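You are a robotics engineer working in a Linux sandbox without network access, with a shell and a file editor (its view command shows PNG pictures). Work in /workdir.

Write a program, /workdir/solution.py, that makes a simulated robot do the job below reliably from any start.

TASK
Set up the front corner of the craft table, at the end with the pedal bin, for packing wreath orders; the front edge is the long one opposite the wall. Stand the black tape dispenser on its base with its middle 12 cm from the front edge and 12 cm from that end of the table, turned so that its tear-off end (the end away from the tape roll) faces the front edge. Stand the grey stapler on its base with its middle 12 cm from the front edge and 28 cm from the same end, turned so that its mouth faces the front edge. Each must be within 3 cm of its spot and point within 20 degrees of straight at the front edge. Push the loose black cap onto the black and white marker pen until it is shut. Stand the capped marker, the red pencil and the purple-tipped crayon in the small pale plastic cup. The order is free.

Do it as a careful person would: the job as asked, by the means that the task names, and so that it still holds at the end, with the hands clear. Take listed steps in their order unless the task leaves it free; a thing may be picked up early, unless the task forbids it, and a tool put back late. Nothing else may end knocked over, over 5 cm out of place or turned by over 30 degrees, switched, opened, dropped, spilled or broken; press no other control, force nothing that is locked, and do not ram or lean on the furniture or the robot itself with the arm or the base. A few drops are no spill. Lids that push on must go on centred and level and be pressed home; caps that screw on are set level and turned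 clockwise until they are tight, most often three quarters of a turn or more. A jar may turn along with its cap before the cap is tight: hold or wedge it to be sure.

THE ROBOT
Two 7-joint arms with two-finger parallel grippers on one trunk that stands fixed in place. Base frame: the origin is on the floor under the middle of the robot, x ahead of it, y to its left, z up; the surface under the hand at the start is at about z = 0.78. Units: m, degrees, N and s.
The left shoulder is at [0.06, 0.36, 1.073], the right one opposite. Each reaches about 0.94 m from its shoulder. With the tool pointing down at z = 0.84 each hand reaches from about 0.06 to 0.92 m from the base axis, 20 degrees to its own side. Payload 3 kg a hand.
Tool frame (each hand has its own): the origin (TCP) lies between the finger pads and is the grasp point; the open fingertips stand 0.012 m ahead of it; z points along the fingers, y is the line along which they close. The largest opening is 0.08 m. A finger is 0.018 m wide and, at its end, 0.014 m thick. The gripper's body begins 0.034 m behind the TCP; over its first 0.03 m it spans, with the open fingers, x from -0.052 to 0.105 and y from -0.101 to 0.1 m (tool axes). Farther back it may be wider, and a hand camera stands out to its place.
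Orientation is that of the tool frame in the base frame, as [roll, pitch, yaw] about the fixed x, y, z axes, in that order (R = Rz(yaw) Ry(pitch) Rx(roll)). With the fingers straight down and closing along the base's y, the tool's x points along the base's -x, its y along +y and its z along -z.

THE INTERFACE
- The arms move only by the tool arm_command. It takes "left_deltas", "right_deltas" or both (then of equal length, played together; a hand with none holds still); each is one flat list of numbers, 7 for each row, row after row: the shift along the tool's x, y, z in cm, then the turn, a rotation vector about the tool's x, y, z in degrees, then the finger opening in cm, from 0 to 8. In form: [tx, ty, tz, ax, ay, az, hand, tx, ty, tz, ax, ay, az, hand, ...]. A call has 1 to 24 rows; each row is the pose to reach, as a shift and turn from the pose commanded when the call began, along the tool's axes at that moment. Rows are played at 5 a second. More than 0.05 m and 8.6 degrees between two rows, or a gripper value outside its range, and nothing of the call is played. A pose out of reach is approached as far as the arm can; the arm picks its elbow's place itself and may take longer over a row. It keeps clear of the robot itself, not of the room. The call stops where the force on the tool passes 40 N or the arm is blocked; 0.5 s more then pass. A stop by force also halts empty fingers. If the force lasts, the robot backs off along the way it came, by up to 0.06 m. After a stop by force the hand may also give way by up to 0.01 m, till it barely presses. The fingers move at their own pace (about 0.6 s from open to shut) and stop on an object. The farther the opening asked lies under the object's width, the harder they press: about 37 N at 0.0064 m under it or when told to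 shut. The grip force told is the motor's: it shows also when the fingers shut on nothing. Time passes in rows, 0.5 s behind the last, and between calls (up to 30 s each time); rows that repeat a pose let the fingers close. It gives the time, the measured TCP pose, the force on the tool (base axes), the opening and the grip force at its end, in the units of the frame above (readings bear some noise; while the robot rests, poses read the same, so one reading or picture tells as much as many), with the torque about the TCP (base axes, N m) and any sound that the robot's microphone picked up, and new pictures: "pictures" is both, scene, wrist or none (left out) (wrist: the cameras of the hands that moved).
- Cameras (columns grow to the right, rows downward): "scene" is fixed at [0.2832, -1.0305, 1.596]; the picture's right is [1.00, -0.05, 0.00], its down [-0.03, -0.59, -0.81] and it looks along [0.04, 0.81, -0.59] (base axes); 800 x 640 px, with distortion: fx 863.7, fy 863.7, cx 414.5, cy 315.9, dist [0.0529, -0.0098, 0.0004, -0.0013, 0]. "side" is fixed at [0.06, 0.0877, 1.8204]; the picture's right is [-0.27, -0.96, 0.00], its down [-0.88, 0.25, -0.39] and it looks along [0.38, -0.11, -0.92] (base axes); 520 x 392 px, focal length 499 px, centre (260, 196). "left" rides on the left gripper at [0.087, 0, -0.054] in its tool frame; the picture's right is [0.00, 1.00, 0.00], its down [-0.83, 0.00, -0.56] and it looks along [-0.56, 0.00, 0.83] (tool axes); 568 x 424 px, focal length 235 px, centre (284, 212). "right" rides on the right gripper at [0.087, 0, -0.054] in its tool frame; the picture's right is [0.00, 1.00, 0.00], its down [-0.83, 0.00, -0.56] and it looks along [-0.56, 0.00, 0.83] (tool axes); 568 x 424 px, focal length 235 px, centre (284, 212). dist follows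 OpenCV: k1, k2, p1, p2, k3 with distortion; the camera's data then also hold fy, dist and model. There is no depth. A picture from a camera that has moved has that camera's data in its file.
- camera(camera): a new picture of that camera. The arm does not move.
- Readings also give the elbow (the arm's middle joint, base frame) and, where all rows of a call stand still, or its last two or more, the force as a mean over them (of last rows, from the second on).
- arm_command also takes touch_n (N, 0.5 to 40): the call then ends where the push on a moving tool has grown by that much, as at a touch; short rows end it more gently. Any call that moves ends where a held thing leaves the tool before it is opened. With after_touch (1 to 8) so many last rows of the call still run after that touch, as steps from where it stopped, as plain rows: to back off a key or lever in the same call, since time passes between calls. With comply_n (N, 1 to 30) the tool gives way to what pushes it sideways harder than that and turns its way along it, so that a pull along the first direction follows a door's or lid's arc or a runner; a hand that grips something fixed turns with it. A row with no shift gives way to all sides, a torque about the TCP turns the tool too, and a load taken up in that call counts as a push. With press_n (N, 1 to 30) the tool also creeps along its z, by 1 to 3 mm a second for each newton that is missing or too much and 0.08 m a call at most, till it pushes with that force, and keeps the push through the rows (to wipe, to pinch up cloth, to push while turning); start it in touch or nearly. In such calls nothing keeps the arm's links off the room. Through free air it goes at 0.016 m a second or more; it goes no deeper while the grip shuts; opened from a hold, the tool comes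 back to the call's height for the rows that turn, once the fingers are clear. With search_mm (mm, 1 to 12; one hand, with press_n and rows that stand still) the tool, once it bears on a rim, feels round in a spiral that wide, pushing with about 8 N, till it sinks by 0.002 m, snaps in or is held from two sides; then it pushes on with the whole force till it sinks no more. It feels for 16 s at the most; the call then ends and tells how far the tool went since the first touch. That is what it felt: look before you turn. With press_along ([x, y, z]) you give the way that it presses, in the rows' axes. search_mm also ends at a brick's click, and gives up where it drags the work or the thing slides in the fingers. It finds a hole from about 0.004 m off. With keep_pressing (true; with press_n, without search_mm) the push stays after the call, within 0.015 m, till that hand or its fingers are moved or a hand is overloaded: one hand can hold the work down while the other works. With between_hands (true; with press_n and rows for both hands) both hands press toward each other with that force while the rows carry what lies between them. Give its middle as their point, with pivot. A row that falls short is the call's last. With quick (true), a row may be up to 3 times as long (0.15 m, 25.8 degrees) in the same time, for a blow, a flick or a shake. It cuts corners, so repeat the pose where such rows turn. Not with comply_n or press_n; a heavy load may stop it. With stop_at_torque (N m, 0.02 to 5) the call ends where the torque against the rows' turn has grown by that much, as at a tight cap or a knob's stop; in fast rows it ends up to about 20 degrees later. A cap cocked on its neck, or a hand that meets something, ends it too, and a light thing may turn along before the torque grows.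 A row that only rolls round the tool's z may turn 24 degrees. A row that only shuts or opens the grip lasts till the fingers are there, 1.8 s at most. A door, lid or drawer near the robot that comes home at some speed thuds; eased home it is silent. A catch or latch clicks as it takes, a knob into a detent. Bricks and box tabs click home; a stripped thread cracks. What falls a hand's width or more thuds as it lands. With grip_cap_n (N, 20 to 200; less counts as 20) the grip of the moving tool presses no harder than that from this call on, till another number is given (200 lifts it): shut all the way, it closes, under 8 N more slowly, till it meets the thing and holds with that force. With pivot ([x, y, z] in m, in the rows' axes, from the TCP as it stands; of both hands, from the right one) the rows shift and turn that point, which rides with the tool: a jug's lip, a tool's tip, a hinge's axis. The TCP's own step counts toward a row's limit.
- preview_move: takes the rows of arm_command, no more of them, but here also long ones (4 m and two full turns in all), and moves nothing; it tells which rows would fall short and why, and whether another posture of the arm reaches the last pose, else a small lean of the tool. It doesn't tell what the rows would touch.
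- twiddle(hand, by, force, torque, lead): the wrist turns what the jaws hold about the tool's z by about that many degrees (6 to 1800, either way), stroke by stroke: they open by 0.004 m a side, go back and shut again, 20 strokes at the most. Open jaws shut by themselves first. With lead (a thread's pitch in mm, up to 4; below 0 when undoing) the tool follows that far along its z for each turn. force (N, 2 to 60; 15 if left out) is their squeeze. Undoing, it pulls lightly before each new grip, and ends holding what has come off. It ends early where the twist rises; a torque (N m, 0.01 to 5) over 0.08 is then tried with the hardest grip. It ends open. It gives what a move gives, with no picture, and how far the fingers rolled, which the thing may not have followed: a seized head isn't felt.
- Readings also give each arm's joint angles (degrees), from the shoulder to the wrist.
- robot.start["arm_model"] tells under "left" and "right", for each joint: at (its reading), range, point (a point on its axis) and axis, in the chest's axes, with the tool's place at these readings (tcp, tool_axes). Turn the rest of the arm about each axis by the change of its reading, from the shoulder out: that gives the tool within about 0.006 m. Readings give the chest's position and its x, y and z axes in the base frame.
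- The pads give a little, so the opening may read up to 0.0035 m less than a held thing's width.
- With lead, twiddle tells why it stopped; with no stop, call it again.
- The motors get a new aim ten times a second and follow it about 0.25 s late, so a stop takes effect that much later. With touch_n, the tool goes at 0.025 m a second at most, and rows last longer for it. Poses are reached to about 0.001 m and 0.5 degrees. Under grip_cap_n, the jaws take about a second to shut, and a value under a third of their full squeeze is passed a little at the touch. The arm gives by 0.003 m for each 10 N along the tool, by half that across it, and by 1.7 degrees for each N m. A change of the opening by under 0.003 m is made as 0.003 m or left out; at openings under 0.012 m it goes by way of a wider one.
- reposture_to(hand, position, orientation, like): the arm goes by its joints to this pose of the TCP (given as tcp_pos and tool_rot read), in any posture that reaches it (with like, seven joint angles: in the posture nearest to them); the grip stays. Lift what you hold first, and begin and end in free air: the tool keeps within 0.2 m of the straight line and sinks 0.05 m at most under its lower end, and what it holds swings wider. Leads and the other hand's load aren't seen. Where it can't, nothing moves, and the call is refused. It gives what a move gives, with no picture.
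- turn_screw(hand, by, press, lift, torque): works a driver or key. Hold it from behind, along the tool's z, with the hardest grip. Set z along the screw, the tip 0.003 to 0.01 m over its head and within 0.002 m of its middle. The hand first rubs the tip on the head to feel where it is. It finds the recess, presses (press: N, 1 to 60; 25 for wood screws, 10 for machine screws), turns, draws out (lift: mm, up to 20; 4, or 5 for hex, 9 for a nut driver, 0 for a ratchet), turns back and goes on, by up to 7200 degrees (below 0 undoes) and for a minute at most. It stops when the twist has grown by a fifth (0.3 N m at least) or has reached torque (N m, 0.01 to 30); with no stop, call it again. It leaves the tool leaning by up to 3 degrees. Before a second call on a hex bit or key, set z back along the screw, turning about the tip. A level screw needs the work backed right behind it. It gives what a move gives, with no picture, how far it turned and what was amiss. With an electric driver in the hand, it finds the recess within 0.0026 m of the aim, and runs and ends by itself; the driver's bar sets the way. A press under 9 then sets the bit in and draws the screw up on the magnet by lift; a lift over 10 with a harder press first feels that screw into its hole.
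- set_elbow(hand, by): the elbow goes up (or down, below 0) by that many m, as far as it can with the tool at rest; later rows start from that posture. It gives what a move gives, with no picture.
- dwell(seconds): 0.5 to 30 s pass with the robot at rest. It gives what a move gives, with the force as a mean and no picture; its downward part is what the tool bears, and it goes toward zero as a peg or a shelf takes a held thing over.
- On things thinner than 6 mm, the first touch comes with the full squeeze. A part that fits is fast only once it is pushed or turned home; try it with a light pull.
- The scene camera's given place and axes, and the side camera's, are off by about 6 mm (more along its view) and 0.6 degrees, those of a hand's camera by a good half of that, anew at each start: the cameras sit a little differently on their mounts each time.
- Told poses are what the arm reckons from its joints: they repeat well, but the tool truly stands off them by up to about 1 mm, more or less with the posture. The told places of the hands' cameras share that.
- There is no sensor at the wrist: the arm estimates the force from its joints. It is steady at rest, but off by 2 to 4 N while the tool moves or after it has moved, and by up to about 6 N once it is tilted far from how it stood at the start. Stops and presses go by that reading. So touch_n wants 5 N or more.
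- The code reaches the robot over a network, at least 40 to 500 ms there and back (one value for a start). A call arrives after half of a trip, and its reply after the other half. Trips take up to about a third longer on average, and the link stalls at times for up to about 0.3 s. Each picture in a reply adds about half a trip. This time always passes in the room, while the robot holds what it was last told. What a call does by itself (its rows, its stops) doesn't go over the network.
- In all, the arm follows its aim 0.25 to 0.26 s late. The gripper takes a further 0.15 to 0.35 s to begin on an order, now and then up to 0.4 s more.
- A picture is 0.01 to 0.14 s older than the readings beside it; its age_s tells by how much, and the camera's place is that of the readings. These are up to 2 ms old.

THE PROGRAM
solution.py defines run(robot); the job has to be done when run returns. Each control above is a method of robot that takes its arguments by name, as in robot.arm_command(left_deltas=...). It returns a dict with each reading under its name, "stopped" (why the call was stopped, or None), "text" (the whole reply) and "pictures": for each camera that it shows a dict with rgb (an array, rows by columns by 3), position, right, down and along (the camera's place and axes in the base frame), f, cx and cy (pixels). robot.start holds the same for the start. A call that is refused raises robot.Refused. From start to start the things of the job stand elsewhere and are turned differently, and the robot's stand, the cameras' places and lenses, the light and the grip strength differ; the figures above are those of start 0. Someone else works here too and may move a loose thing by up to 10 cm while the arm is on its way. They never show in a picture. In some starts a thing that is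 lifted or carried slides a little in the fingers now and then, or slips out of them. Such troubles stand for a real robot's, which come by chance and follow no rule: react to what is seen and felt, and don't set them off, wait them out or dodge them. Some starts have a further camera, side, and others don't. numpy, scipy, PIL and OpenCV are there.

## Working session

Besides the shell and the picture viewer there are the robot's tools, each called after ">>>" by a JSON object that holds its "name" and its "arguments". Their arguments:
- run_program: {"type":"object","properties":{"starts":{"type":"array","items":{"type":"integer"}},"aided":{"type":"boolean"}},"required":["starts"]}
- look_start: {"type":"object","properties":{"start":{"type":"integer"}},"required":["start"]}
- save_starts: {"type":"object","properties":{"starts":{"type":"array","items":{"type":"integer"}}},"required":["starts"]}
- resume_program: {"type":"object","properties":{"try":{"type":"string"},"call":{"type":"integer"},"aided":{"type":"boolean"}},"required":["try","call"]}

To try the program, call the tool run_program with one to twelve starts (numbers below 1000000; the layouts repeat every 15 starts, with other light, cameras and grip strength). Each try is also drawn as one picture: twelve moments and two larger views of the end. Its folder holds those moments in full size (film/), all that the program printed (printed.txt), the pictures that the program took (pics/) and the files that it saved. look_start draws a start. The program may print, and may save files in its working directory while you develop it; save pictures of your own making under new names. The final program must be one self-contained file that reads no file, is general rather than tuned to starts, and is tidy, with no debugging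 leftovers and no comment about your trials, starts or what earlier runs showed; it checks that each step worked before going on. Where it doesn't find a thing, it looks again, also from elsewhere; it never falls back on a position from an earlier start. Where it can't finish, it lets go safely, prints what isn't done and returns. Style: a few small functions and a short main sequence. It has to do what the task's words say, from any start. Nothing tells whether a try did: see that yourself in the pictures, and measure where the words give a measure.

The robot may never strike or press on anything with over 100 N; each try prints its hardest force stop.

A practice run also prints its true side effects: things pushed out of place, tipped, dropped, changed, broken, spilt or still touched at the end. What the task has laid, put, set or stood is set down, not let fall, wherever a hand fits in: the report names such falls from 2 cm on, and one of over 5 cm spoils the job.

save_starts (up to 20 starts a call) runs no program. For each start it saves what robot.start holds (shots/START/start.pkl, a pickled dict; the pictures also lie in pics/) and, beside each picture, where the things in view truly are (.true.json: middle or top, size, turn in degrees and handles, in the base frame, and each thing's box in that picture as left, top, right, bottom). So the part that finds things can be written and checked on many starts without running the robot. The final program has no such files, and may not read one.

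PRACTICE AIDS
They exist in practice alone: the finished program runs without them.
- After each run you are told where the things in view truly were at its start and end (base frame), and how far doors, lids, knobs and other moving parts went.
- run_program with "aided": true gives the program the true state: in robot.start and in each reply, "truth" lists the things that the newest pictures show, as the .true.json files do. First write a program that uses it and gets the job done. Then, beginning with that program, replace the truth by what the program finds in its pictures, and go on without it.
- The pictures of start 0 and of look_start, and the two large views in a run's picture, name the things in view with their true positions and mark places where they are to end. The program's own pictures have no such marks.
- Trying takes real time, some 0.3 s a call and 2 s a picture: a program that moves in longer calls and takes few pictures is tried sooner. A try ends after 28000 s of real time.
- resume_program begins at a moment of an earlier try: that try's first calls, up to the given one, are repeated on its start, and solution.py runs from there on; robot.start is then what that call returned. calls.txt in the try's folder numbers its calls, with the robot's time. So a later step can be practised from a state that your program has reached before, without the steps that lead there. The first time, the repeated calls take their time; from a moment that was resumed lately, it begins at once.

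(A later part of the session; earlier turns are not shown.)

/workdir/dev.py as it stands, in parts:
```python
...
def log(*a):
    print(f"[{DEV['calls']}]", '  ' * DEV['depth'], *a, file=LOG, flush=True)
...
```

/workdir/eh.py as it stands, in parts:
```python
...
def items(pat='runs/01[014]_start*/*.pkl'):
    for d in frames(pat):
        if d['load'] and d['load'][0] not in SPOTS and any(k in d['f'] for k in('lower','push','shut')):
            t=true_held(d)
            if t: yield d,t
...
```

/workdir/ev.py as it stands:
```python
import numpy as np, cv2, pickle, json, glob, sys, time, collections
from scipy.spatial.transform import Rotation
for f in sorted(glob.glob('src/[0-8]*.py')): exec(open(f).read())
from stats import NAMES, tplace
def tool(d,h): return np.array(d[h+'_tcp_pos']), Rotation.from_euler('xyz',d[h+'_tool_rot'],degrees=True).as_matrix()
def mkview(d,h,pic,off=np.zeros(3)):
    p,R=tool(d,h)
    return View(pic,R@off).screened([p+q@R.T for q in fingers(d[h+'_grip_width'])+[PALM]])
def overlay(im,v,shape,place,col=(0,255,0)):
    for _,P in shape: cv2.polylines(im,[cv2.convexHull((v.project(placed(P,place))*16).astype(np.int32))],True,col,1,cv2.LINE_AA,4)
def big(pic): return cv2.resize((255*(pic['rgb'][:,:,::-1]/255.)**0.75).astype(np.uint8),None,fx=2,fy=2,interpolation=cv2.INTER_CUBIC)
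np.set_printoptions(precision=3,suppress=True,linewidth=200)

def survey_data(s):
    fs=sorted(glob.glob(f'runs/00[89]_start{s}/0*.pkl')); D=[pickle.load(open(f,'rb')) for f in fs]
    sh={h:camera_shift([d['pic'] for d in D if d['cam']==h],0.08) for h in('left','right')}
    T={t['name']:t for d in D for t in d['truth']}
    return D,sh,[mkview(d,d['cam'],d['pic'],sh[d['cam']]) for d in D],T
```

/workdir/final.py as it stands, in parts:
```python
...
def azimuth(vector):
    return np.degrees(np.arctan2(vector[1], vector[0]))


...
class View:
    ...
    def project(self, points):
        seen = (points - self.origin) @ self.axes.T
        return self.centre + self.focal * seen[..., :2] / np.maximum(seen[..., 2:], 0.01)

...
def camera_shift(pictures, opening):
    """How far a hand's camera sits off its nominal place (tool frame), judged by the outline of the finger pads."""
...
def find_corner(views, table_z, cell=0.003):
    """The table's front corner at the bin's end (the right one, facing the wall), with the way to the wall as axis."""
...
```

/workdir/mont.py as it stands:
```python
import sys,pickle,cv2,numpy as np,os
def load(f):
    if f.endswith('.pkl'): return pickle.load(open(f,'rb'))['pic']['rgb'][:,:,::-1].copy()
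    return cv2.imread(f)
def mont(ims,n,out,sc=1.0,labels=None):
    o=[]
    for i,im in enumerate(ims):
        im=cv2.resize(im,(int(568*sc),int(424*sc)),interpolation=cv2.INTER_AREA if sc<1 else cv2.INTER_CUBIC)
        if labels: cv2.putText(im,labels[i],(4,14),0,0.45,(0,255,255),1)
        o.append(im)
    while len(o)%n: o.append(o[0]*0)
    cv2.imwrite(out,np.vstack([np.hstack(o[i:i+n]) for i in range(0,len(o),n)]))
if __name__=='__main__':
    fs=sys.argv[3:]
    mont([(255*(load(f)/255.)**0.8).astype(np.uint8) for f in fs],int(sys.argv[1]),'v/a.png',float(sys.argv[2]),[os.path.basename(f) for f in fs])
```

```bash
cd /workdir; cat src/60_steps.py
```

```text
# ---------------------------------------------------------------- looking round

def look_at(hands, target, yaws, tilt, distance):
    """A view of a target from one of some sides. Gives the view and the side."""
    options = [Option(0, hand, [view_pose(target, yaw, tilt, distance)]) for hand, yaw in product(hands, yaws)]
    option = approach(options, 0.08)
    return option.hand.look(), option.poses[0][3]


def look_from_side(table, hands, name):
    """From the side it shows best which end of a thing is its front."""
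    if name not in table.places:
        raise Setback(f'the {name} is not to be seen')
    place = table.places[name]
    yaws = azimuth(place.axis) + np.array([70, 90, 110, 250, 270, 290])
    view, _ = look_at(hands, place.origin + 0.03 * UP, yaws, -50, 0.25)
    table.confirm(name, view)
    place = table.places[name]
    table.places[name] = max((view.refine(SHAPES[name], Place(place.origin, way * place.axis)) for way in (1, -1)),
                             key=first)[1]


def look_into_cup(table, hands, pens):
    """Find these pens in the cup, from as many sides as it takes and as can be reached."""
    views, yaws = [], list(range(0, 360, 30))
    with suppress(NoRoom):
        while yaws and pens:
            view, side = look_at(hands, table.places['cup'].origin + 0.08 * UP, yaws, -34, 0.26)
            yaws = [yaw for yaw in yaws if abs(wrap(yaw - side)) > 70]
            if table.find('cup', [view]):
                views.append(view)
            if len(views) > 1:
                pens = [name for name in pens if not table.find_in_cup(name, views)]


def overview(table, hands, round_number):
    """Views of the table's front part from three places for each hand; each round takes other places."""
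    views, wander = [], 0.04 * level(130 * round_number) * bool(round_number)
    for hand in hands:
        shots = []
        for x, y in ((0.425, 0.28), (0.565, 0.24), (0.705, 0.2)):
            approach([Option(0, hand, [view_pose(np.array([x, y * hand.side, table.z]) + wander, 180, -14, 0.39)])], 0.08)
            shots.append((hand.picture(), hand.frame()))
        if not hand.camera_shift.any():
            hand.camera_shift = camera_shift([picture for picture, _ in shots], hand.read('grip_width'))
        views += [hand.view(*shot) for shot in shots]
    return views


def feel_table(table, hands):
    """The table's height, by light touches on two bare spots before the mat."""
    heights, poses = [], [np.array([*place.origin[:2], table.z + 0.05, 180, 0]) for place in table.free_places('cup', [0])
                          if table.off_edges(place.origin) < 0.24]
    with suppress(NoRoom):
        while len(heights) < 2:
            options = [Option(hand.side, hand, [pose, shifted(pose, -0.037 * UP)]) for hand, pose in product(hands, poses)]
            _, hand, (hover, _), *_ = approach(options, 0.03)
            hand.feel(shifted(hover, -0.08 * UP))
            heights.append(hand.pose()[2] - FINGERTIPS)
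            hand.move(hover)
            poses = [pose for pose in poses if np.linalg.norm(pose - hover) > 0.07]
    return min(heights, default=table.z)


def survey(table, hands, round_number):
    """Find the table's corner and height, the first time, and all the things."""
    views = overview(table, hands, round_number)
    if table.corner is None:
        table.locate(views)
        table.take_stock(views)
        table.z = feel_table(table, hands)
        table.locate(views)
    table.take_stock(views)
    pens = [name for name in PENS[not table.shut:] if name in table.pens_in_cup() or name not in table.places]
    if pens and 'cup' in table.places:
        look_into_cup(table, hands, pens)
        table.take_stock(views)


# ---------------------------------------------------------------- taking and setting down

HOVER = 0.08
# How things are gripped: the TCP's height over the table, the pitches, and the holds as
# (place along the thing, turn of the tool against it), the preferred ones first.
Grip = namedtuple('Grip', 'height pitches holds')
GRIPS = {
    'dispenser': Grip(0.047, (0, -15, 15), [(-0.012, 0), (-0.012, 180)]),
    'stapler': Grip(0.046, (0, -15, 15), [(-0.005, 0), (-0.005, 180)]),
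    'marker': Grip(0.014, (0, 10, 20), [(-0.01, 0), (-0.025, 0), (-0.04, 0)]),
    'cap': Grip(0.038, (0,), [(0, turn) for turn in range(0, 360, 30)]),
    'fallen cap': Grip(0.014, (-20,), [(-0.012, 180)]),
    'capped marker': Grip(0.014, (-10, 0), [(0.045, 0), (0.022, 0), (-0.035, 180)]),
    'crayon': Grip(0, (-10,), [(-0.034, 180), (0.03, 0)]),
    'pencil': Grip(0, (-10, 0), [(-0.052, 180), (0.052, 0), (-0.025, 180), (0.025, 0)]),
}


def any_grip(name):
    """The grips that will do just to move a thing."""
    grip = GRIPS[name]
    return grip._replace(pitches=(0, 10, -10, 20), holds=list(product({0} | {at for at, _ in grip.holds}, (0, 180))) + grip.holds)


def grasp_options(table, hands, name, grip, goal=None):
    """Ways to take a thing; with a goal, only those that can also set it down there."""
    def poses(place, station, turn, pitch):
        heading = 0 if name in UPRIGHT else azimuth(place.axis)
        tips = FINGERTIPS * np.cos(np.radians(pitch)) + 0.009 * abs(np.sin(np.radians(pitch))) + 0.0008
        pose = np.array([*(place.origin + station * level(heading))[:2], table.z + max(grip.height, tips), heading + turn, pitch])
        return [shifted(pose, HOVER * UP), pose]
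    return [Option(0.5 * order + 0.3 * rank * (name not in UPRIGHT), hand, poses(table.places[name], *hold, pitch),
                   poses(goal, *hold, pitch) if goal else ())
            for hand, (rank, hold), (order, pitch) in product(hands, enumerate(grip.holds), enumerate(grip.pitches))]


def fetch(table, hands, name, grip, goal=None):
    """Take a thing with the hand that suits best. Gives that hand."""
    option = home_in(table, name, lambda: grasp_options(table, hands, name, grip, goal), OPENING[name], [name])
    hand, (hover, pose) = option.hand, option.poses
    hand.move(hover, shifted(pose, 0.04 * UP))
    if hand.feel(pose, 8) > 0.004 or abs(hand.grip(0) + 0.001 - WIDTH[name]) > 0.2 * WIDTH[name]:
        hand.grip(OPENING[name])
        hand.move(hover)
        raise Setback(f'the fingers missed the {name}')
    hand.take(name, table.places[name])
    return hand


def pose_holding(hand, point, axis, target, direction, yaw):
    """The pose with this yaw that brings a point and an axis of the tool frame to a target and a direction."""
    pitch = np.arctan2(direction[2], direction @ level(yaw)) + np.arctan2(axis[2], axis[0])
    return pose_with(point, target, yaw, wrap(np.degrees(pitch)))


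def set_down(table, hand, goals):
    """Set the held thing down on the table at the best of some (cost, place)."""
    name, held, points = hand.load
    options = []
    for (cost, goal), turn in product(goals, range(0, 360, 30 if name in UPRIGHT else 180)):
        pose = pose_holding(hand, *held, *goal, turn + (0 if name in UPRIGHT else azimuth(goal.axis)))
        excess = max(0, abs(pose[4]) - 60)
        pose = pose_with(held.origin, goal.origin, pose[3], pose[4].clip(-60, 60))
        pose[2] = table.z - (points @ tool_axes(pose)[2]).min()
        if excess < 40:
            options.append(Option(cost + excess / 10, hand, [shifted(pose, CARRY * UP), pose, shifted(pose, HOVER * UP)], aim=goal))
    option = approach(options, OPENING[name])
    if hand.feel(shifted(option.poses[1], -0.008 * UP)) > CARRY:
        hand.move(option.poses[2])
        raise Setback(f'something is in the way of the {name}')
    hand.grip(OPENING[name])
    table.places[name] = option.aim
    hand.move(option.poses[2])
    table.find(name, [hand.look()])


def put_aside(table, hand):
    """Set the held thing down where both hands reach it."""
    middle = np.array([0.5, 0.15 * hand.side * bool(hand.other.load)])
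    places = table.free_places(hand.load.name, (90, 270, 0, 180))
    set_down(table, hand, [(15 * np.linalg.norm(place.origin[:2] - middle) - place.axis[1], place) for place in places])


def move_away(table, hands, names):
    """Put aside the first of these things that a hand can take."""
    for name in names:
        if name in GRIPS and not (name in PENS and table.is_done(name)):
            with suppress(NoRoom):
                return put_aside(table, fetch(table, hands, name, any_grip(name)))
    raise NoRoom('what is in the way cannot be moved')


def obtain(table, hands, name, takers, goal=None):
    """Take a thing for its job with one of the takers; if need be, first move it or what is in the way."""
    if name not in table.places:
        raise Setback(f'the {name} is not to be seen')
    with suppress(NoRoom):
        return fetch(table, takers, name, GRIPS[name], goal)
    if any(hand.load for hand in hands):
        raise NoRoom(f'no free hand can take the {name}')
    options = grasp_options(table, hands, name, any_grip(name))
    move_away(table, hands, [other for other in (name, *table.places) if ranked(options, OPENING[name], [name, other])])
    return fetch(table, takers, name, GRIPS[name], goal)


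# ---------------------------------------------------------------- the jobs

def stand_on_spot(table, hands, name):
    goal = table.goal(name)
    for other in table.things_at(name, goal):
        move_away(table, hands, [other])
    look_from_side(table, hands, name)
    set_down(table, obtain(table, hands, name, hands, goal), [(0, goal)])
    look_from_side(table, hands, name)
    if not table.is_done(name):
        raise Setback(f'the {name} is off its spot')


def stand_cap_up(table, hands):
    """Stand a fallen cap on its mouth, which shows as a pitch-black disc."""
    origin, axis = table.places['fallen cap']
    view, _ = look_at(hands, origin, azimuth(axis) + np.array([-15, 0, 15, 165, 180, 195]), -45, 0.2)
    table.confirm('fallen cap', view)
    origin, axis = table.places['fallen cap']
    near = axis * np.sign(axis @ (view.origin - origin))
    is_mouth = view.maps['void'][view.covered([placed(turned((22.5, 5)), Place(origin, near))], 0)].mean() > 100
    table.places['fallen cap'] = Place(origin, near if is_mouth else -near)
    hand = obtain(table, hands, 'fallen cap', hands)
    hand.load = hand.load._replace(name='cap')
    put_aside(table, hand)


def meeting_pose(hand, point, gap=0):
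    """The pose that holds the marker's nib at a point, slanting up to the right, or the cap's mouth a gap before it."""
    name, held, _ = hand.load
    way = (level(270) + UP) / np.sqrt(2)
    return pose_holding(hand, held.origin + ENDS[name][1] * held.axis, held.axis, point + gap * way, hand.side * way, 270)


def push_cap_on(holder, pusher, point):
    """One try from where both hands stand ready. Tells whether the cap snapped on."""
    for hand, gap in ((pusher, 0.04), (holder, 0)):
        hand.check_load()
        hand.move(meeting_pose(hand, point, gap))
    far, near, home = (meeting_pose(pusher, point, gap) for gap in (0.04, 0.008, -0.031))
    pusher.move(near)
    pusher.heard_snap = False
    pusher.feel(home)
    if not pusher.heard_snap:
        pusher.play(np.array([pusher.pose()] * 10), press_n=26, search_mm=5, press_along=pusher.load.place.axis.tolist())
    if not pusher.heard_snap:
        pusher.move(near, far)
    return pusher.heard_snap


def shut_marker(table, hands):
    """The left hand holds the marker and the right one pushes the cap on; it then carries both."""
    holder, pusher = hands
    if 'fallen cap' in table.places:
        stand_cap_up(table, hands)
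    if 'cap' not in table.places or not ranked(grasp_options(table, [pusher], 'cap', GRIPS['cap']), OPENING['cap'], ['cap']):
        put_aside(table, obtain(table, hands, 'cap', hands))
    obtain(table, hands, 'marker', [holder])
    points = [np.array([table.spot(inward, 0)[0], y, table.z + height])
              for inward, y, height in product((0.15, 0.2, 0.25), (0, 0.06, -0.06), (0.14, 0.17, 0.2, 0.28))]
    poses = [meeting_pose(holder, point) for point in points]
    point = approach([Option(10 * pose[2], holder, [shifted(pose, [0, 0.14, 0]), pose], aim=point)
                      for pose, point in zip(poses, points)], OPENING['marker']).aim
    obtain(table, hands, 'cap', [pusher])
    approach([Option(0, pusher, [meeting_pose(pusher, point, gap) for gap in (0.04, -0.031)])], OPENING['cap'])
    holder.move(meeting_pose(holder, point))
    if not any(push_cap_on(holder, pusher, point) for _ in range(3)):
        for hand in hands:
            hand.move(shifted(hand.pose(), [0, 0.14 * hand.side, 0]))
        raise Setback('the cap does not snap on')
    table.shut, cap = True, pusher.load_place()
    holder.grip(OPENING['marker'])
    pusher.take('capped marker', Place(cap.origin + 0.0525 * cap.axis, -cap.axis))
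    holder.move(shifted(holder.pose(), -0.06 * holder.frame()[1][:, 2]))


def widest_gap(table, radius, slant, yaw):
    """Where on the cup's floor a pen that comes down along a slant has most room, and how much. Its aim is least sure toward yaw."""
    cup, heights = table.places['cup'].origin, np.linspace(CUP_FLOOR[0], 0.13, 23)[:, None]
    spots = cup + np.array([[0, 0, 0], *(size * level(turn) for size in (0.008, 0.014, 0.017) for turn in range(0, 360, 15))])
    lines = spots[:, None] + 0.03 * UP + (heights - 0.03) * slant + np.reshape([0, -0.006, 0.006], (3, 1, 1, 1)) * level(yaw)
    off = np.linalg.norm((lines - cup)[..., :2], axis=-1)
    gaps = [CUP_FLOOR[1] + 0.003 - off[..., 0], CUP_RIM[1] - off[..., 10]]
    for name in table.pens_in_cup():
        origin, axis = table.places[name]
        nearest = origin + np.clip((lines - origin) @ axis, *ENDS[name])[..., None] * axis
        gaps.append(np.linalg.norm(lines - nearest, axis=-1).min(-1) - WIDTH[name] / 2)
    room = np.min(gaps, 0) - radius
    room = np.where(gaps[1][0] > radius + 0.003, (room[0] + room.min(0)) / 2, -1)       # pens give way, the rim does not
    return lines[0, room.argmax(), 0], room.max()


def cup_options(table, hand, name, held):
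    """Ways to stand a held pen in the cup: from a look beside the cup, over it, and down into it."""
    foot, top = sorted((held.origin + end * held.axis for end in ENDS[name]), key=np.linalg.norm)[::-1]
    options = []
    for yaw, lean in product(range(0, 360, 15), (-15, -8, 0, 8, 15)):
        slant = UP + np.tan(np.radians(lean)) * level(yaw)
        spot, room = widest_gap(table, WIDTH[name] / 2, slant, yaw)
        pose = pose_holding(hand, foot, top - foot, spot, slant, yaw)
        inward = (table.places['cup'].origin - spot - 0.06 * slant) * [0.5, 0.5, 0]
        over, (_, aside, back) = shifted(pose, 0.085 * slant + inward), -tool_axes(pose).T
        if room > -0.003 and abs(pose[4]) < 95:
            cost = -400 * min(room, 0.006) + 6 * slant[1] * (name == 'capped marker')
            beside = shifted(over * [1, 1, 1, 1, 0.7], 0.1 * back * [1, 1, 0])
            options += [Option(cost, hand, [shifted(beside, way * aside), over, pose]) for way in (0.08, -0.08)]
    return options


def lower_into_cup(table, hand):
    name = hand.load.name

    def options():
        if abs(hand.load.place.axis[2]) > 0.7:      # a pen that lies behind the fingers is seen too slantwise
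            hand.check_load()
        return cup_options(table, hand, *hand.load[:2])
    start, over, pose = home_in(table, 'cup', options, WIDTH[name] + 0.008).poses
    hand.move(start, over, (3 * over + pose) / 4)
    short, cup = hand.feel(pose + (pose - over) / 8), table.places['cup']
    table.find('cup', [hand.look()])
    if short > 0.022 or np.linalg.norm(table.places['cup'].origin - cup.origin) > 0.02:
        hand.move(over, start)
        raise Setback(f'the {name} does not reach the bottom of the cup')
    table.places[name] = hand.load_place()
    hand.grip(WIDTH[name] + 0.01)
    hand.move(over)         # upward, as a pen may tip behind a pad


def stand_in_cup(table, hands, name):
    if 'cup' not in table.places:
        raise Setback('the cup is not to be seen')
    if name == 'capped marker' and not table.shut:
        shut_marker(table, hands)
    else:
        station, turn = GRIPS[name].holds[0]
        held = Place(np.array([-abs(station), 0, 0.009]), level(turn))
        obtain(table, hands, name, [hand for hand in hands if ranked(cup_options(table, hand, name, held), WIDTH[name] + 0.008)])
    lower_into_cup(table, next(hand for hand in hands if hand.load))
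    look_into_cup(table, hands, table.pens_in_cup())
    if name not in table.seen_in_cup:
        raise Setback(f'the {name} is not to be seen in the cup')


JOBS = {'capped marker': stand_in_cup, 'dispenser': stand_on_spot, 'stapler': stand_on_spot,
        'crayon': stand_in_cup, 'pencil': stand_in_cup}
```

```bash
cd /workdir; cat show.py data.py; cat dev.py; ls runs/026_start66 | head -20; python3 show.py 3 0.7 runs/026_start66/00[1-6]_overview.pkl
```

```text
# python3 show.py ncols scale files... : pictures with the believed places drawn
import sys
from ev import *
from mont import mont
def draw(f):
    d=pickle.load(open(f,'rb')); v=mkview(d,d['cam'],d['pic'],d['shift']); im=big(d['pic'])
    for n,p in d['places'].items():
        if (placed(CLOUDS[n],Place(*p))-v.origin).dot(v.axes[2]).min()>0.02: overlay(im,v,SHAPES[n],Place(*p))
    if d['load']:
        p,R=tool(d,d['cam']); n,(o,a),_=d['load']; overlay(im,v,SHAPES[n],Place(p+R@o,R@a),(255,0,255))
    return im
if __name__=='__main__':
    fs=sys.argv[3:]; mont([draw(f) for f in fs],int(sys.argv[1]),'v/a.png',float(sys.argv[2]),['/'.join(f.split('/')[-2:]) for f in fs])
from ev import *
def frames(pattern):
    for f in sorted(glob.glob(pattern)):
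        d=pickle.load(open(f,'rb')); d['f']=f[5:-4]; d['T']={NAMES[t['name']]:t for t in d['truth'] or [] if t['name'] in NAMES}
        yield d
def bare(d):
    p,R=tool(d,d['cam']); return View(d['pic'],R@d['shift']).screened([p+PALM@R.T])
def true_held(d):
    """true origin and angle of the held thing in the tool frame"""
    n=d['load'][0]; t=d['T'].get(n.split()[-1]); p,R=tool(d,d['cam'])
    if not t: return None
    o=(np.array(t['centre'])-p)@R; a0=d['load'][1][1]; best=None
    for ang in np.radians(np.arange(0,360,.25)):
        a=np.array([np.cos(ang),0,np.sin(ang)]); w=R@a
        if n in('cap','marker','capped marker'): e=abs(np.degrees(np.arccos((-1 if n=='cap' else 1)*w[2]))-t['tilt'])
        else: e=abs(abs(w[2])*t['size'][0]+np.sqrt(1-w[2]**2)*.004-(t['foot_top_z'][1]-t['foot_top_z'][0]))*1e3
        e+=.02*np.degrees(np.arccos(np.clip(a@a0,-1,1)))
        if best is None or e<best[0]: best=e,a
    return Place(o,best[1])
def crop(d,shape,place,w=150,z=2.0):
    v=bare(d); im=big(d['pic']); o=im.copy(); overlay(o,v,shape,place); c=np.vstack([v.project(placed(P,place)) for _,P in shape])
    x=int(np.clip(c[:,0].mean(),w//2,1136-w//2)); return im[:,x-w//2:x+w//2],o[:,x-w//2:x+w//2]


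# ======== dev logging (not part of the final program)
import pickle, time, traceback, os
TN = {'tape dispenser': 'dispenser', 'stapler': 'stapler', 'marker pen': 'marker', 'marker pen cap': 'cap', 'pencil': 'pencil', 'crayon': 'crayon', 'glue stick cup': 'cup'}
DEV = dict(n=0, calls=0, truth={}, table=None, hands=[], depth=0)
LOG = open('log.txt', 'w')
np.set_printoptions(precision=3, suppress=True, linewidth=200)
def log(*a):
    print(f"[{DEV['calls']}]", '  ' * DEV['depth'], *a, file=LOG, flush=True)
class Spy:
    def __init__(s, r): s.r = r; s.start = r.start; s.Refused = r.Refused; s.last = r.start
    def __getattr__(s, k):
        def call(**kw):
            DEV['calls'] += 1
            try: out = getattr(s.r, k)(**kw)
            except s.Refused as e:
                DEV['calls'] -= 1; log('REFUSED', k, e, {a: np.round(b, 2).tolist() for a, b in kw.items() if a in ('position', 'orientation')}); raise
            if k == 'preview_move':
                if 'every row' not in out['text']: log('PREVIEW', out['text'][:160].replace('\n', ' '))
            elif k == 'camera':
                h = kw['camera']; DEV['n'] += 1
                tag = [f.name for f in traceback.extract_stack() if f.name in STEPS][-1:]
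                d = {a: b for a, b in s.last.items() if a not in ('pictures', 'arm_model', 'text')}
                hand = [x for x in DEV['hands'] if x.name == h][0]
                d.update(pic=out['pictures'][h], cam=h, truth=out.get('truth'), shift=hand.camera_shift, load=hand.load and (hand.load.name, tuple(hand.load.place), hand.load.points),
                         places={a: tuple(b) for a, b in hand.table.places.items()}, z=hand.table.z, call=DEV['calls'])
                pickle.dump(d, open(f"{DEV['n']:03d}_{tag[0]}.pkl", 'wb'))
                for t in out.get('truth') or []:
                    n = TN.get(t['name'])
                    if n:
                        old = DEV['truth'].get(n)
                        if old is None or np.linalg.norm(np.array(old['centre']) - t['centre']) > 0.003: log('  truth', n, t['centre'], t['yaw'], t['tilt'], 'pic', DEV['n'])
                        DEV['truth'][n] = t
            else:
                s.last = out
                if k != 'arm_command' and any(h.load and h.name == kw.get('hand') for h in DEV['hands']): log(k, kw.get('hand'), 'WITH LOAD')
                if out.get('heard'): log('HEARD', out['heard'])
                if out['stopped'] and 'as much as was asked' not in out['stopped']: log('STOP', out['stopped'][:200])
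            return out
        return call
STEPS = 'survey overview feel_table look_from_side look_into_cup fetch set_down put_aside stand_on_spot shut_marker lower_into_cup stand_in_cup let_go push_cap_on stand_cap_up'.split()
def traced(f):
    def g(*a, **kw):
        log('>', f.__name__, *[x if isinstance(x, str) else x.name for x in a if isinstance(x, (str, Hand))]); DEV['depth'] += 1
        try: return f(*a, **kw)
        except Setback as e:
            if not hasattr(e, 'seen'): e.seen = 1; log('SETBACK', e)
            raise
        finally: DEV['depth'] -= 1
    g.__name__ = f.__name__
    return g
for _n in STEPS:
    if _n in globals(): globals()[_n] = traced(globals()[_n])
JOBS = {k: globals()[f.__name__] for k, f in JOBS.items()}
def after(cls, name, say):
    f = getattr(cls, name) if cls else globals()[name]
    def g(*a, **kw):
        out = f(*a, **kw); say(out, *a); return out
    if cls: setattr(cls, name, g)
    else: globals()[name] = g
def _err(t, name):
    tr = DEV['truth'].get(name.split()[-1]); p = t.places.get(name)
    if not tr or not p: return p and (p.origin, p.axis)
    c = p.origin + (0.03 * UP if name == 'cup' else 0)
    return 'err mm', ((c - tr['centre']) * 1000).round(1).tolist(), 'az', round(azimuth(p.axis)), 'tilt', round(np.degrees(np.arccos(abs(p.axis[2])))), 'true', tr['yaw'], tr['tilt']
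after(Table, 'find', lambda ok, t, name, views: len(views) == 1 and log('find', name, ok, round(views[0].match(SHAPES[name], t.places[name]), 2), *_err(t, name)))
after(Table, 'find_in_cup', lambda ok, t, name, views: log('in cup', name, ok, ok and [round(v.match(over_rim(name, t.places['cup'], t.places[name]), t.places[name]), 2) for v in views], *(_err(t, name) or [])))
after(Table, 'take_stock', lambda _, t, views: log('stock', round(t.z, 4), t.corner.origin, {n: p.origin[:2].round(3).tolist() for n, p in t.places.items()}))
after(Hand, '__init__', lambda _, h, *a: DEV['hands'].append(h))
after(Hand, 'feel', lambda left, h, *a: log('feel', h.name, 'left mm', round(left * 1000, 1), 'F', h.read('force')))
after(Hand, 'grip', lambda w, h, o: log('grip', h.name, o, w))
after(None, 'approach', lambda o, *a: a[1] != 0.08 and log('approach', o.hand.name, o.poses[0], 'j', o.hand.read('joint angles').round().astype(int)))
def _cl(self, f=Hand.check_load):
    n, a, _ = self.load; f(self); b = self.load.place; tcp, axes = self.frame(); t = DEV['truth'].get(n.split()[-1])
    ang = lambda p: round(np.degrees(np.arctan2(p.axis[2], p.axis[0])), 1)
    log('check', n, 'before', (a.origin[::2] * 1000).round(1), ang(a), 'after', (b.origin[::2] * 1000).round(1), ang(b), 'tilt', round(np.degrees(np.arccos(abs(self.load_place().axis[2])))), 'true', t and ((np.array(t['centre']) - tcp) @ axes * 1000)[::2].round(1), t and t['tilt'])
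Hand.check_load = _cl
after(None, 'camera_shift', lambda o, *a: log('camera', o * 1000))
_run = run
def run(robot):
    t0 = time.process_time(); spy = Spy(robot)
    try: _run(spy)
    except Exception: log(traceback.format_exc()); raise
    print('cpu', round(time.process_time() - t0), 'calls', DEV['calls'], 'MB', __import__('resource').getrusage(0).ru_maxrss // 1024)
001_overview.pkl
002_overview.pkl
003_overview.pkl
004_overview.pkl
005_overview.pkl
006_overview.pkl
007_overview.pkl
008_overview.pkl
009_overview.pkl
010_overview.pkl
011_overview.pkl
012_overview.pkl
013_overview.pkl
014_overview.pkl
015_overview.pkl
016_overview.pkl
017_overview.pkl
018_overview.pkl
019_overview.pkl
020_overview.pkl
```

View /workdir/v/a.png

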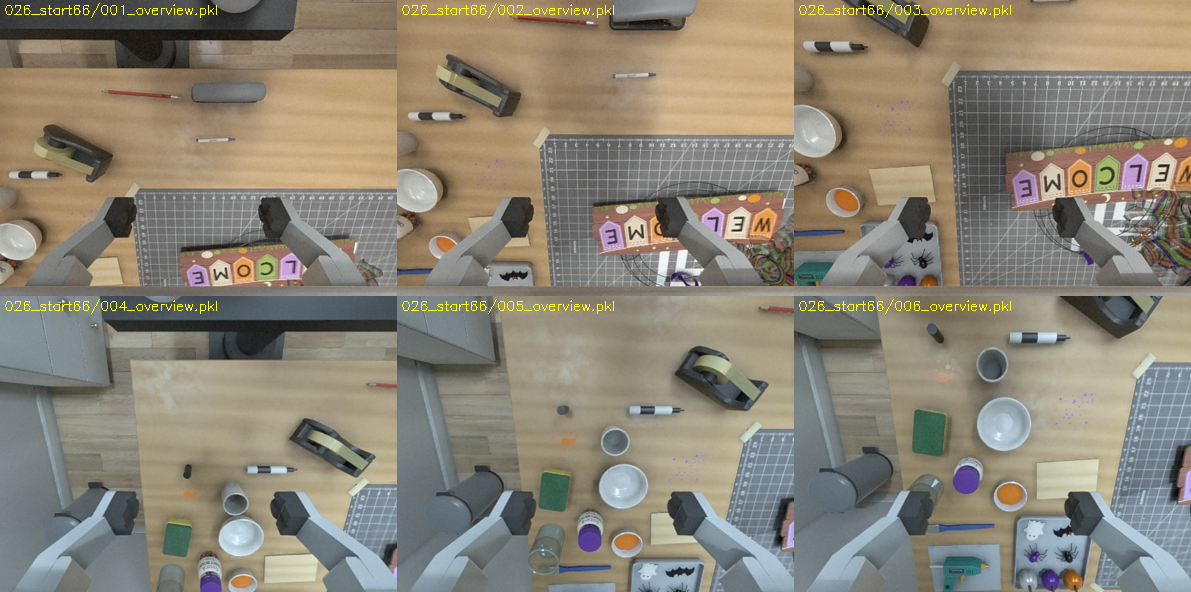

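```bash
cd /workdir; cat ev.py; cat build.sh; ls runs | wc -l; python3 - <<'E'
import pickle,json,glob
d=pickle.load(open('runs/026_start66/004_overview.pkl','rb'))
for t in d['truth']: print(t['name'],t.get('centre'),t.get('top'),t.get('yaw'))
E
```

```text
import numpy as np, cv2, pickle, json, glob, sys, time, collections
from scipy.spatial.transform import Rotation
for f in sorted(glob.glob('src/[0-8]*.py')): exec(open(f).read())
from stats import NAMES, tplace
def tool(d,h): return np.array(d[h+'_tcp_pos']), Rotation.from_euler('xyz',d[h+'_tool_rot'],degrees=True).as_matrix()
def mkview(d,h,pic,off=np.zeros(3)):
    p,R=tool(d,h)
    return View(pic,R@off).screened([p+q@R.T for q in fingers(d[h+'_grip_width'])+[PALM]])
def overlay(im,v,shape,place,col=(0,255,0)):
    for _,P in shape: cv2.polylines(im,[cv2.convexHull((v.project(placed(P,place))*16).astype(np.int32))],True,col,1,cv2.LINE_AA,4)
def big(pic): return cv2.resize((255*(pic['rgb'][:,:,::-1]/255.)**0.75).astype(np.uint8),None,fx=2,fy=2,interpolation=cv2.INTER_CUBIC)
np.set_printoptions(precision=3,suppress=True,linewidth=200)

def survey_data(s):
    fs=sorted(glob.glob(f'runs/00[89]_start{s}/0*.pkl')); D=[pickle.load(open(f,'rb')) for f in fs]
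    sh={h:camera_shift([d['pic'] for d in D if d['cam']==h],0.08) for h in('left','right')}
    T={t['name']:t for d in D for t in d['truth']}
    return D,sh,[mkview(d,d['cam'],d['pic'],sh[d['cam']]) for d in D],T
#!/bin/bash
cd /workdir; cat src/*.py > final.py
if [ "$1" = final ]; then cp final.py solution.py; else cat final.py dev.py $1 > solution.py; fi
python3 -m py_compile solution.py && wc -l final.py
90
marker pen [0.491, -0.11, 0.789] None 0.0
glue stick cup [0.551, -0.204, 0.81] None 113.0
pencil [0.304, 0.159, 0.784] None -94.0
crayon [0.405, 0.322, 0.784] None 92.0
tape dispenser [0.43, 0.0, 0.816] None -120.0
craft table right corner None [0.38, -0.21, 0.78] -90.0
stapler [0.302, 0.341, 0.796] None -90.0
marker pen cap [0.49, -0.31, 0.802] None -90.0
stapler arm [0.302, 0.34, 0.821] None None
small bowl [0.66, -0.18, 0.801] None -90.0
sponge [0.68, -0.34, 0.796] None None
bead jar lid [0.765, -0.255, 0.859] None -90.0
```

```bash
cd /workdir; cat > ecorner.py <<'E'
# corner margins over all first overviews
from data import *
import os
def sets():
    for r in sorted(glob.glob('runs/0*_start*')):
        fs=[f'{r}/{k:03d}_overview.pkl' for k in range(1,7)]
        if not all(map(os.path.exists,fs)): continue
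        D=[pickle.load(open(f,'rb')) for f in fs]
        if D[0]['call']>12 or D[0]['places']: continue
        T={t['name']:t for d in D for t in d['truth'] or []}
        if 'craft table right corner' not in T: continue
        yield r,D,np.array(T['craft table right corner']['top'])-[.13,.22,0]
if __name__=='__main__':
    out={}; seen=set()
    for r,D,c in sets():
        s=int(r.split('start')[1])
        if s in seen: continue
        seen.add(s)
        sh={h:camera_shift([d['pic'] for d in D if d['cam']==h],0.08) for h in('left','right')}
        out[s]=dict(D=[{k:d[k] for k in d if k in('pic','cam') or k.startswith(d['cam']+'_')} for d in D],sh=sh,c=c)
        V=[mkview(d,d['cam'],d['pic'],sh[d['cam']]) for d in D]
        st,p=find_corner(V,0.78)
        print(s,round(st,2),((p.origin-c)*1000).round(),round(azimuth(p.axis)),c,flush=True)
    pickle.dump(out,open('corners.pkl','wb'))
E
OMP_NUM_THREADS=1 timeout 570 python3 ecorner.py
```

```text
0 0.53 [-1.  2.  0.] 0 [ 0.25 -0.38  0.78]
1 0.54 [2. 4. 0.] 0 [ 0.25 -0.28  0.78]
2 0.53 [3. 2. 0.] 0 [ 0.3  -0.38  0.78]
3 0.5 [0. 3. 0.] 0 [ 0.3  -0.33  0.78]
4 0.54 [-2. -2.  0.] 0 [ 0.2  -0.28  0.78]
5 0.56 [-2.  1.  0.] 0 [ 0.2  -0.28  0.78]
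6 0.5 [-1.  4.  0.] 0 [ 0.25 -0.43  0.78]
7 0.52 [ 0. -3.  0.] 1 [ 0.3  -0.33  0.78]
8 0.5 [-1.  1.  0.] 0 [ 0.25 -0.28  0.78]
10 0.58 [0. 3. 0.] 0 [ 0.3  -0.48  0.78]
11 0.55 [-3.  0.  0.] 0 [ 0.3  -0.48  0.78]
12 0.55 [0. 1. 0.] 0 [ 0.45 -0.43  0.78]
9 0.57 [0. 3. 0.] 0 [ 0.3  -0.48  0.78]
13 0.55 [0. 1. 0.] 0 [ 0.3  -0.28  0.78]
14 0.47 [-1.  1.  0.] 0 [ 0.25 -0.28  0.78]
30 0.52 [-1.  2.  0.] 0 [ 0.25 -0.38  0.78]
31 0.5 [-1.  1.  0.] 0 [ 0.25 -0.28  0.78]
33 0.51 [0. 0. 0.] 0 [ 0.3  -0.33  0.78]
34 0.52 [1. 1. 0.] 0 [ 0.2  -0.28  0.78]
35 0.55 [-2.  1.  0.] 0 [ 0.2  -0.28  0.78]
36 0.52 [-4.  1.  0.] 0 [ 0.25 -0.43  0.78]
37 0.52 [0. 0. 0.] 0 [ 0.3  -0.33  0.78]
38 0.49 [2. 1. 0.] 0 [ 0.25 -0.28  0.78]
32 0.55 [ 0. -1.  0.] 0 [ 0.3  -0.38  0.78]
39 0.57 [0. 0. 0.] 0 [ 0.3  -0.48  0.78]
40 0.58 [0. 3. 0.] 0 [ 0.3  -0.48  0.78]
41 0.58 [0. 0. 0.] 0 [ 0.3  -0.48  0.78]
42 0.54 [0. 1. 0.] 0 [ 0.45 -0.43  0.78]
43 0.54 [0. 1. 0.] 0 [ 0.3  -0.28  0.78]
44 0.53 [-1.  1.  0.] 0 [ 0.25 -0.28  0.78]
45 0.48 [-1. -1.  0.] 0 [ 0.25 -0.38  0.78]
46 0.49 [-1. -2.  0.] 0 [ 0.25 -0.28  0.78]
47 0.53 [ 0. -1.  0.] 0 [ 0.3  -0.38  0.78]
48 0.52 [ 0. -3.  0.] 0 [ 0.3  -0.33  0.78]
49 0.53 [-2.  1.  0.] 0 [ 0.2  -0.28  0.78]
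50 0.52 [ 1. -2.  0.] 1 [ 0.2  -0.28  0.78]
51 0.49 [2. 1. 0.] 0 [ 0.25 -0.43  0.78]
52 0.57 [0. 3. 0.] 0 [ 0.3  -0.33  0.78]
53 0.49 [ 2. -2.  0.] 0 [ 0.25 -0.28  0.78]
54 0.57 [0. 0. 0.] 0 [ 0.3  -0.48  0.78]
55 0.56 [0. 3. 0.] 0 [ 0.3  -0.48  0.78]
56 0.59 [0. 0. 0.] 0 [ 0.3  -0.48  0.78]
57 0.53 [0. 4. 0.] 0 [ 0.45 -0.43  0.78]
58 0.55 [ 0. -2.  0.] 0 [ 0.3  -0.28  0.78]
59 0.5 [-1. -2.  0.] 0 [ 0.25 -0.28  0.78]
60 0.49 [-1.  2.  0.] 0 [ 0.25 -0.38  0.78]
61 0.52 [-1.  1.  0.] 0 [ 0.25 -0.28  0.78]
62 0.48 [3. 2. 0.] 0 [ 0.3  -0.38  0.78]
63 0.51 [0. 3. 0.] 0 [ 0.3  -0.33  0.78]
64 0.54 [ 1. -2.  0.] 0 [ 0.2  -0.28  0.78]
65 0.53 [-2.  1.  0.] 0 [ 0.2  -0.28  0.78]
66 0.34 [710.   1.   0.] 4 [ 0.25 -0.43  0.78]
67 0.53 [0. 3. 0.] 0 [ 0.3  -0.33  0.78]
68 0.49 [-1. -2.  0.] 0 [ 0.25 -0.28  0.78]
```

```bash
cd /workdir; cat > ec66.py <<'E'
from data import *
C=pickle.load(open('corners.pkl','rb'))
ims=[]
for s in (66,51,14):
    e=C[s]; V=[mkview(d,d['cam'],d['pic'],e['sh'][d['cam']]) for d in e['D']]
    v=V[3]; ims.append(np.hstack([cv2.resize(big(e['D'][3]['pic']),None,fx=.4,fy=.4)]+[cv2.cvtColor(cv2.resize(v.maps[k],None,fx=.4,fy=.4),cv2.COLOR_GRAY2BGR) for k in('wood','glow')]))
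cv2.imwrite('v/a.png',np.vstack(ims))
E
python3 ec66.py
```

```text
(no output)
```

View /workdir/v/a.png

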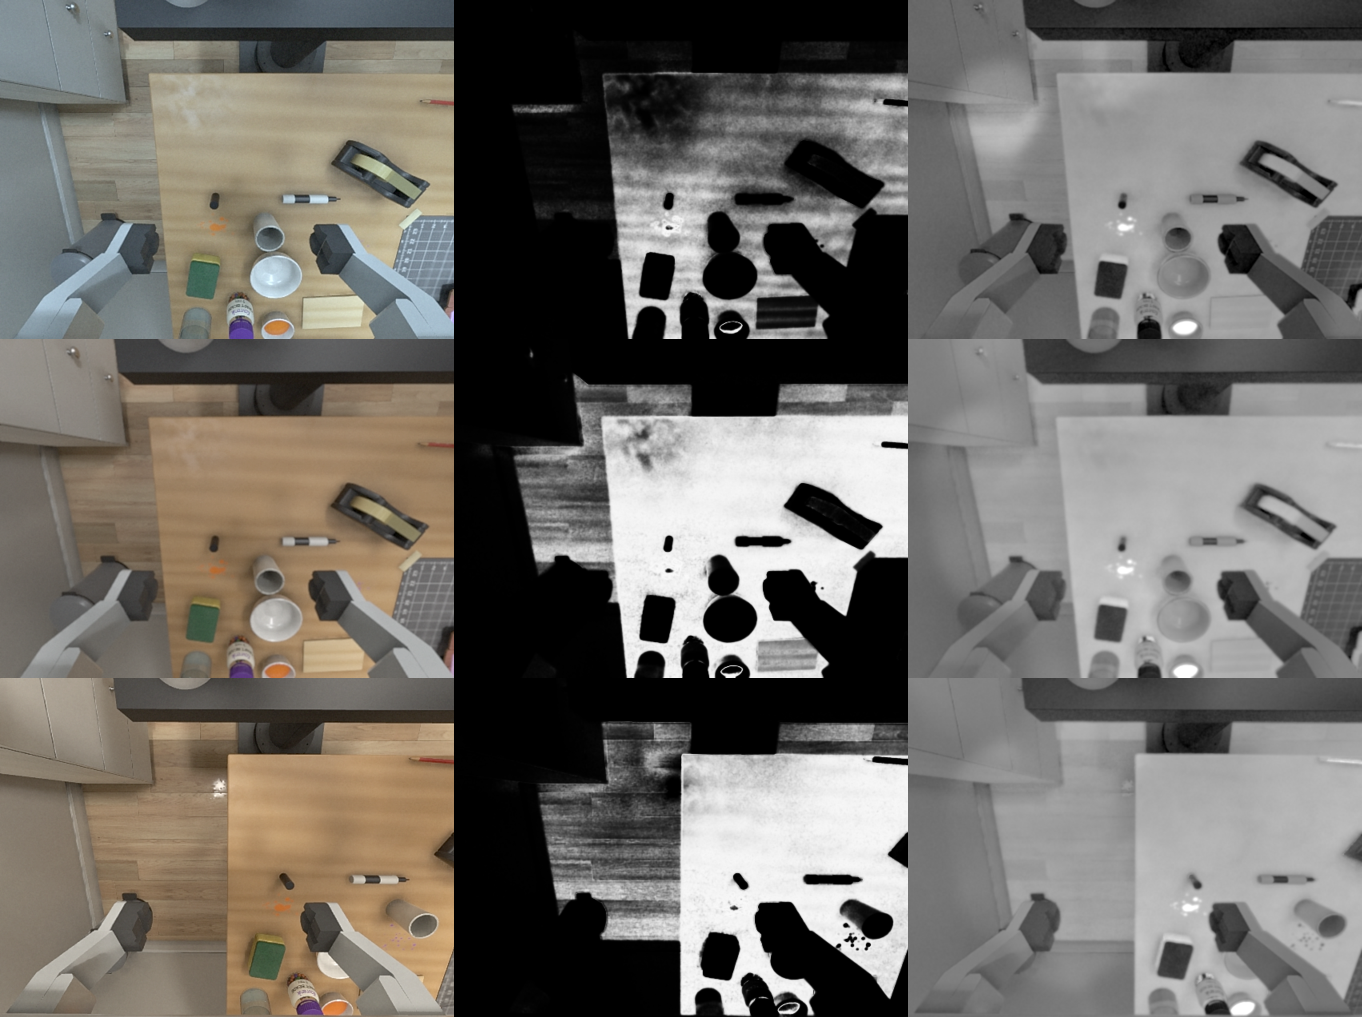

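```bash
cd /workdir; cat > ewood.py <<'E'
from data import *
C=pickle.load(open('corners.pkl','rb'))
def chans(rgb):
    logs = np.log(cv2.GaussianBlur(rgb.astype(np.float32), (0, 0), 0.7) + 6)
    return logs.mean(2), logs[..., 0] - logs[..., 2], logs[..., 1] - (logs[..., 0] + logs[..., 2]) / 2
rows=[]
for s,e in C.items():
    for k in (0,3):
        d=e['D'][k]; v=mkview(d,d['cam'],d['pic'],e['sh'][d['cam']]); c=e['c']
        light,warm,green=chans(d['pic']['rgb'])
        ys=(.02,.35) if k==3 else (.35,.8)
        P=np.array([c+[x,y,0] for x in np.linspace(.02,.22,30) for y in np.linspace(*ys,40)]); px=(v.project(P)/2).astype(int)
        ok=(px[:,0]>=0)&(px[:,0]<568)&(px[:,1]>=0)&(px[:,1]<424); px=px[ok]
        t=[np.median(m[px[:,1],px[:,0]]) for m in(light,warm,green)]
        wood = (warm > 0.4) & (abs(green - 0.04) < 0.1) & (light > 3.8)
        wood &= warm > np.percentile(warm[wood], 85) - 0.15
        r=[np.median(m[wood]) for m in(light,warm,green)]
        f=np.s_[375:395,120:135]
        g=[np.median(m[f]) for m in(light,warm,green)]
        rows.append([s,k,*t,*r,*g])
R=np.array(rows); np.set_printoptions(precision=2)
o=R[np.argsort(R[:,3])]
print(o[:10]); print(o[-5:]); print(R.mean(0),R.std(0),R.min(0),R.max(0),sep='\n'); print('warm-finger',(R[:,3]-R[:,9]).mean(),(R[:,3]-R[:,9]).std(),(R[:,4]-R[:,10]).mean(),(R[:,4]-R[:,10]).std())
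E
python3 ewood.py
```

```text
[[66.    3.    4.92  0.28  0.07  4.66  0.47  0.08  4.54 -0.15  0.04]
 [50.    0.    4.49  0.41  0.03  4.58  0.49  0.05  4.27  0.1  -0.03]
 [49.    0.    4.69  0.42  0.04  4.8   0.5   0.06  4.57  0.03  0.02]
 [ 0.    0.    4.6   0.42  0.03  4.68  0.49  0.05  4.78  0.34  0.05]
 [58.    0.    4.87  0.44  0.02  4.72  0.51  0.04  4.67 -0.   -0.01]
 [57.    0.    4.82  0.45  0.02  4.92  0.51  0.03  4.6   0.17 -0.01]
 [38.    3.    4.55  0.46  0.04  4.52  0.47  0.05  4.33 -0.01  0.02]
 [38.    0.    4.52  0.46  0.03  4.47  0.52  0.04  4.26  0.51  0.03]
 [ 1.    0.    4.75  0.46  0.05  4.74  0.53  0.06  4.57  0.56  0.06]
 [34.    0.    4.56  0.47 -0.    4.61  0.55  0.02  4.3   0.27 -0.02]]
[[59.    3.    4.61  0.7   0.04  4.58  0.71  0.05  4.58  0.32  0.01]
 [37.    3.    4.69  0.71  0.05  4.67  0.72  0.05  4.54  0.25  0.02]
 [12.    3.    4.83  0.71  0.07  4.81  0.7   0.07  4.44  0.16  0.01]
 [35.    3.    4.51  0.72  0.05  4.49  0.74  0.05  4.2   0.32  0.01]
 [43.    3.    4.6   0.74  0.06  4.58  0.74  0.06  4.52  0.24  0.02]]
[37.33  1.5   4.66  0.58  0.04  4.67  0.62  0.05  4.48  0.25  0.02]
[21.23  1.5   0.11  0.08  0.01  0.12  0.06  0.01  0.17  0.17  0.02]
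[ 0.    0.    4.39  0.28 -0.    4.37  0.47  0.02  4.09 -0.15 -0.03]
[68.    3.    4.94  0.74  0.08  4.92  0.75  0.09  5.01  0.75  0.09]
warm-finger 0.33226851291126674 0.17774893845390077 0.02266807026333279 0.019772815924153447
```

```bash
cd /workdir; cat > ewood2.py <<'E'
from data import *
rows=[];names=[]
fs=sorted(glob.glob('runs/02[036]_start*/*.pkl'))
fs=[f for f in fs if 'start66' not in f or int(f.split('/')[-1][:3])<13]
for f in fs:
    d=pickle.load(open(f,'rb'))
    logs = np.log(cv2.GaussianBlur(d['pic']['rgb'].astype(np.float32), (0, 0), 0.7)[::2,::2] + 6)
    light,warm,green=logs.mean(2), logs[..., 0] - logs[..., 2], logs[..., 1] - (logs[..., 0] + logs[..., 2]) / 2
    c=(abs(green - 0.04) < 0.1) & (light > 3.8)
    wood = (warm > 0.4) & c; fr=wood.mean()
    wood &= warm > np.percentile(warm[wood], 85) - 0.15
    r=[np.median(warm[wood]),fr]
    for pc,dd in((90,.2),(90,.25),(95,.25),(95,.3)):
        wood = c & (warm > np.percentile(warm[c], pc) - dd)
        wood &= warm > np.percentile(warm[wood], 85) - 0.15
        r.append(np.median(warm[wood]))
    wood = c & (warm > np.percentile(warm[c], 93) - .15); r.append(np.median(warm[wood]))
    rows.append(r); names.append(f)
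R=np.array(rows); print(len(R),'min wood fraction',np.sort(R[:,1])[:10])
for k in range(2,7):
    D=R[:,k]-R[:,0]; o=np.argsort(D)
    print(k,np.percentile(D,[.5,2,10,50,90,98,99.5]),[(names[i][9:-4],round(D[i],2)) for i in [*o[:8],*o[-2:]]])
E
OMP_NUM_THREADS=1 timeout 570 python3 ewood2.py
```

```text
1559 min wood fraction [0.012 0.012 0.013 0.013 0.013 0.014 0.188 0.199 0.207 0.226]
2 [-0.013 -0.006 -0.001  0.     0.001  0.002  0.003] [('start66/011_overview', np.float64(-0.37)), ('start66/005_overview', np.float64(-0.16)), ('start66/006_overview', np.float64(-0.13)), ('start66/012_overview', np.float64(-0.12)), ('start66/004_overview', np.float64(-0.12)), ('start66/010_overview', np.float64(-0.11)), ('start50/049_set_down', np.float64(-0.02)), ('start50/017_lower_into_cup', np.float64(-0.02)), ('start42/057_overview', np.float64(0.0)), ('start42/017_overview', np.float64(0.0))]
3 [-0.017 -0.006 -0.002  0.     0.     0.001  0.001] [('start66/011_overview', np.float64(-0.37)), ('start66/005_overview', np.float64(-0.16)), ('start66/006_overview', np.float64(-0.13)), ('start66/012_overview', np.float64(-0.12)), ('start66/004_overview', np.float64(-0.12)), ('start66/010_overview', np.float64(-0.11)), ('start50/049_set_down', np.float64(-0.02)), ('start57/031_overview', np.float64(-0.02)), ('start43/040_overview', np.float64(0.0)), ('start43/008_fetch', np.float64(0.0))]
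4 [-0.014 -0.006 -0.001  0.     0.001  0.001  0.002] [('start66/011_overview', np.float64(-0.37)), ('start66/005_overview', np.float64(-0.16)), ('start66/006_overview', np.float64(-0.13)), ('start66/012_overview', np.float64(-0.12)), ('start66/004_overview', np.float64(-0.12)), ('start66/010_overview', np.float64(-0.11)), ('start50/049_set_down', np.float64(-0.02)), ('start50/017_lower_into_cup', np.float64(-0.02)), ('start43/040_overview', np.float64(0.0)), ('start43/006_overview', np.float64(0.0))]
5 [-0.018 -0.007 -0.002 -0.     0.     0.     0.001] [('start66/011_overview', np.float64(-0.37)), ('start66/005_overview', np.float64(-0.16)), ('start66/006_overview', np.float64(-0.13)), ('start66/012_overview', np.float64(-0.12)), ('start66/004_overview', np.float64(-0.12)), ('start66/010_overview', np.float64(-0.11)), ('start50/049_set_down', np.float64(-0.02)), ('start57/031_overview', np.float64(-0.02)), ('start43/035_look_into_cup', np.float64(0.0)), ('start59/017_look_from_side', np.float64(0.0))]
6 [-0.013 -0.005 -0.001  0.001  0.003  0.005  0.006] [('start66/011_overview', np.float64(-0.37)), ('start66/005_overview', np.float64(-0.16)), ('start66/006_overview', np.float64(-0.13)), ('start66/012_overview', np.float64(-0.12)), ('start66/004_overview', np.float64(-0.12)), ('start66/010_overview', np.float64(-0.11)), ('start50/049_set_down', np.float64(-0.02)), ('start50/017_lower_into_cup', np.float64(-0.02)), ('start42/057_overview', np.float64(0.01)), ('start63/001_overview', np.float64(0.01))]
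```

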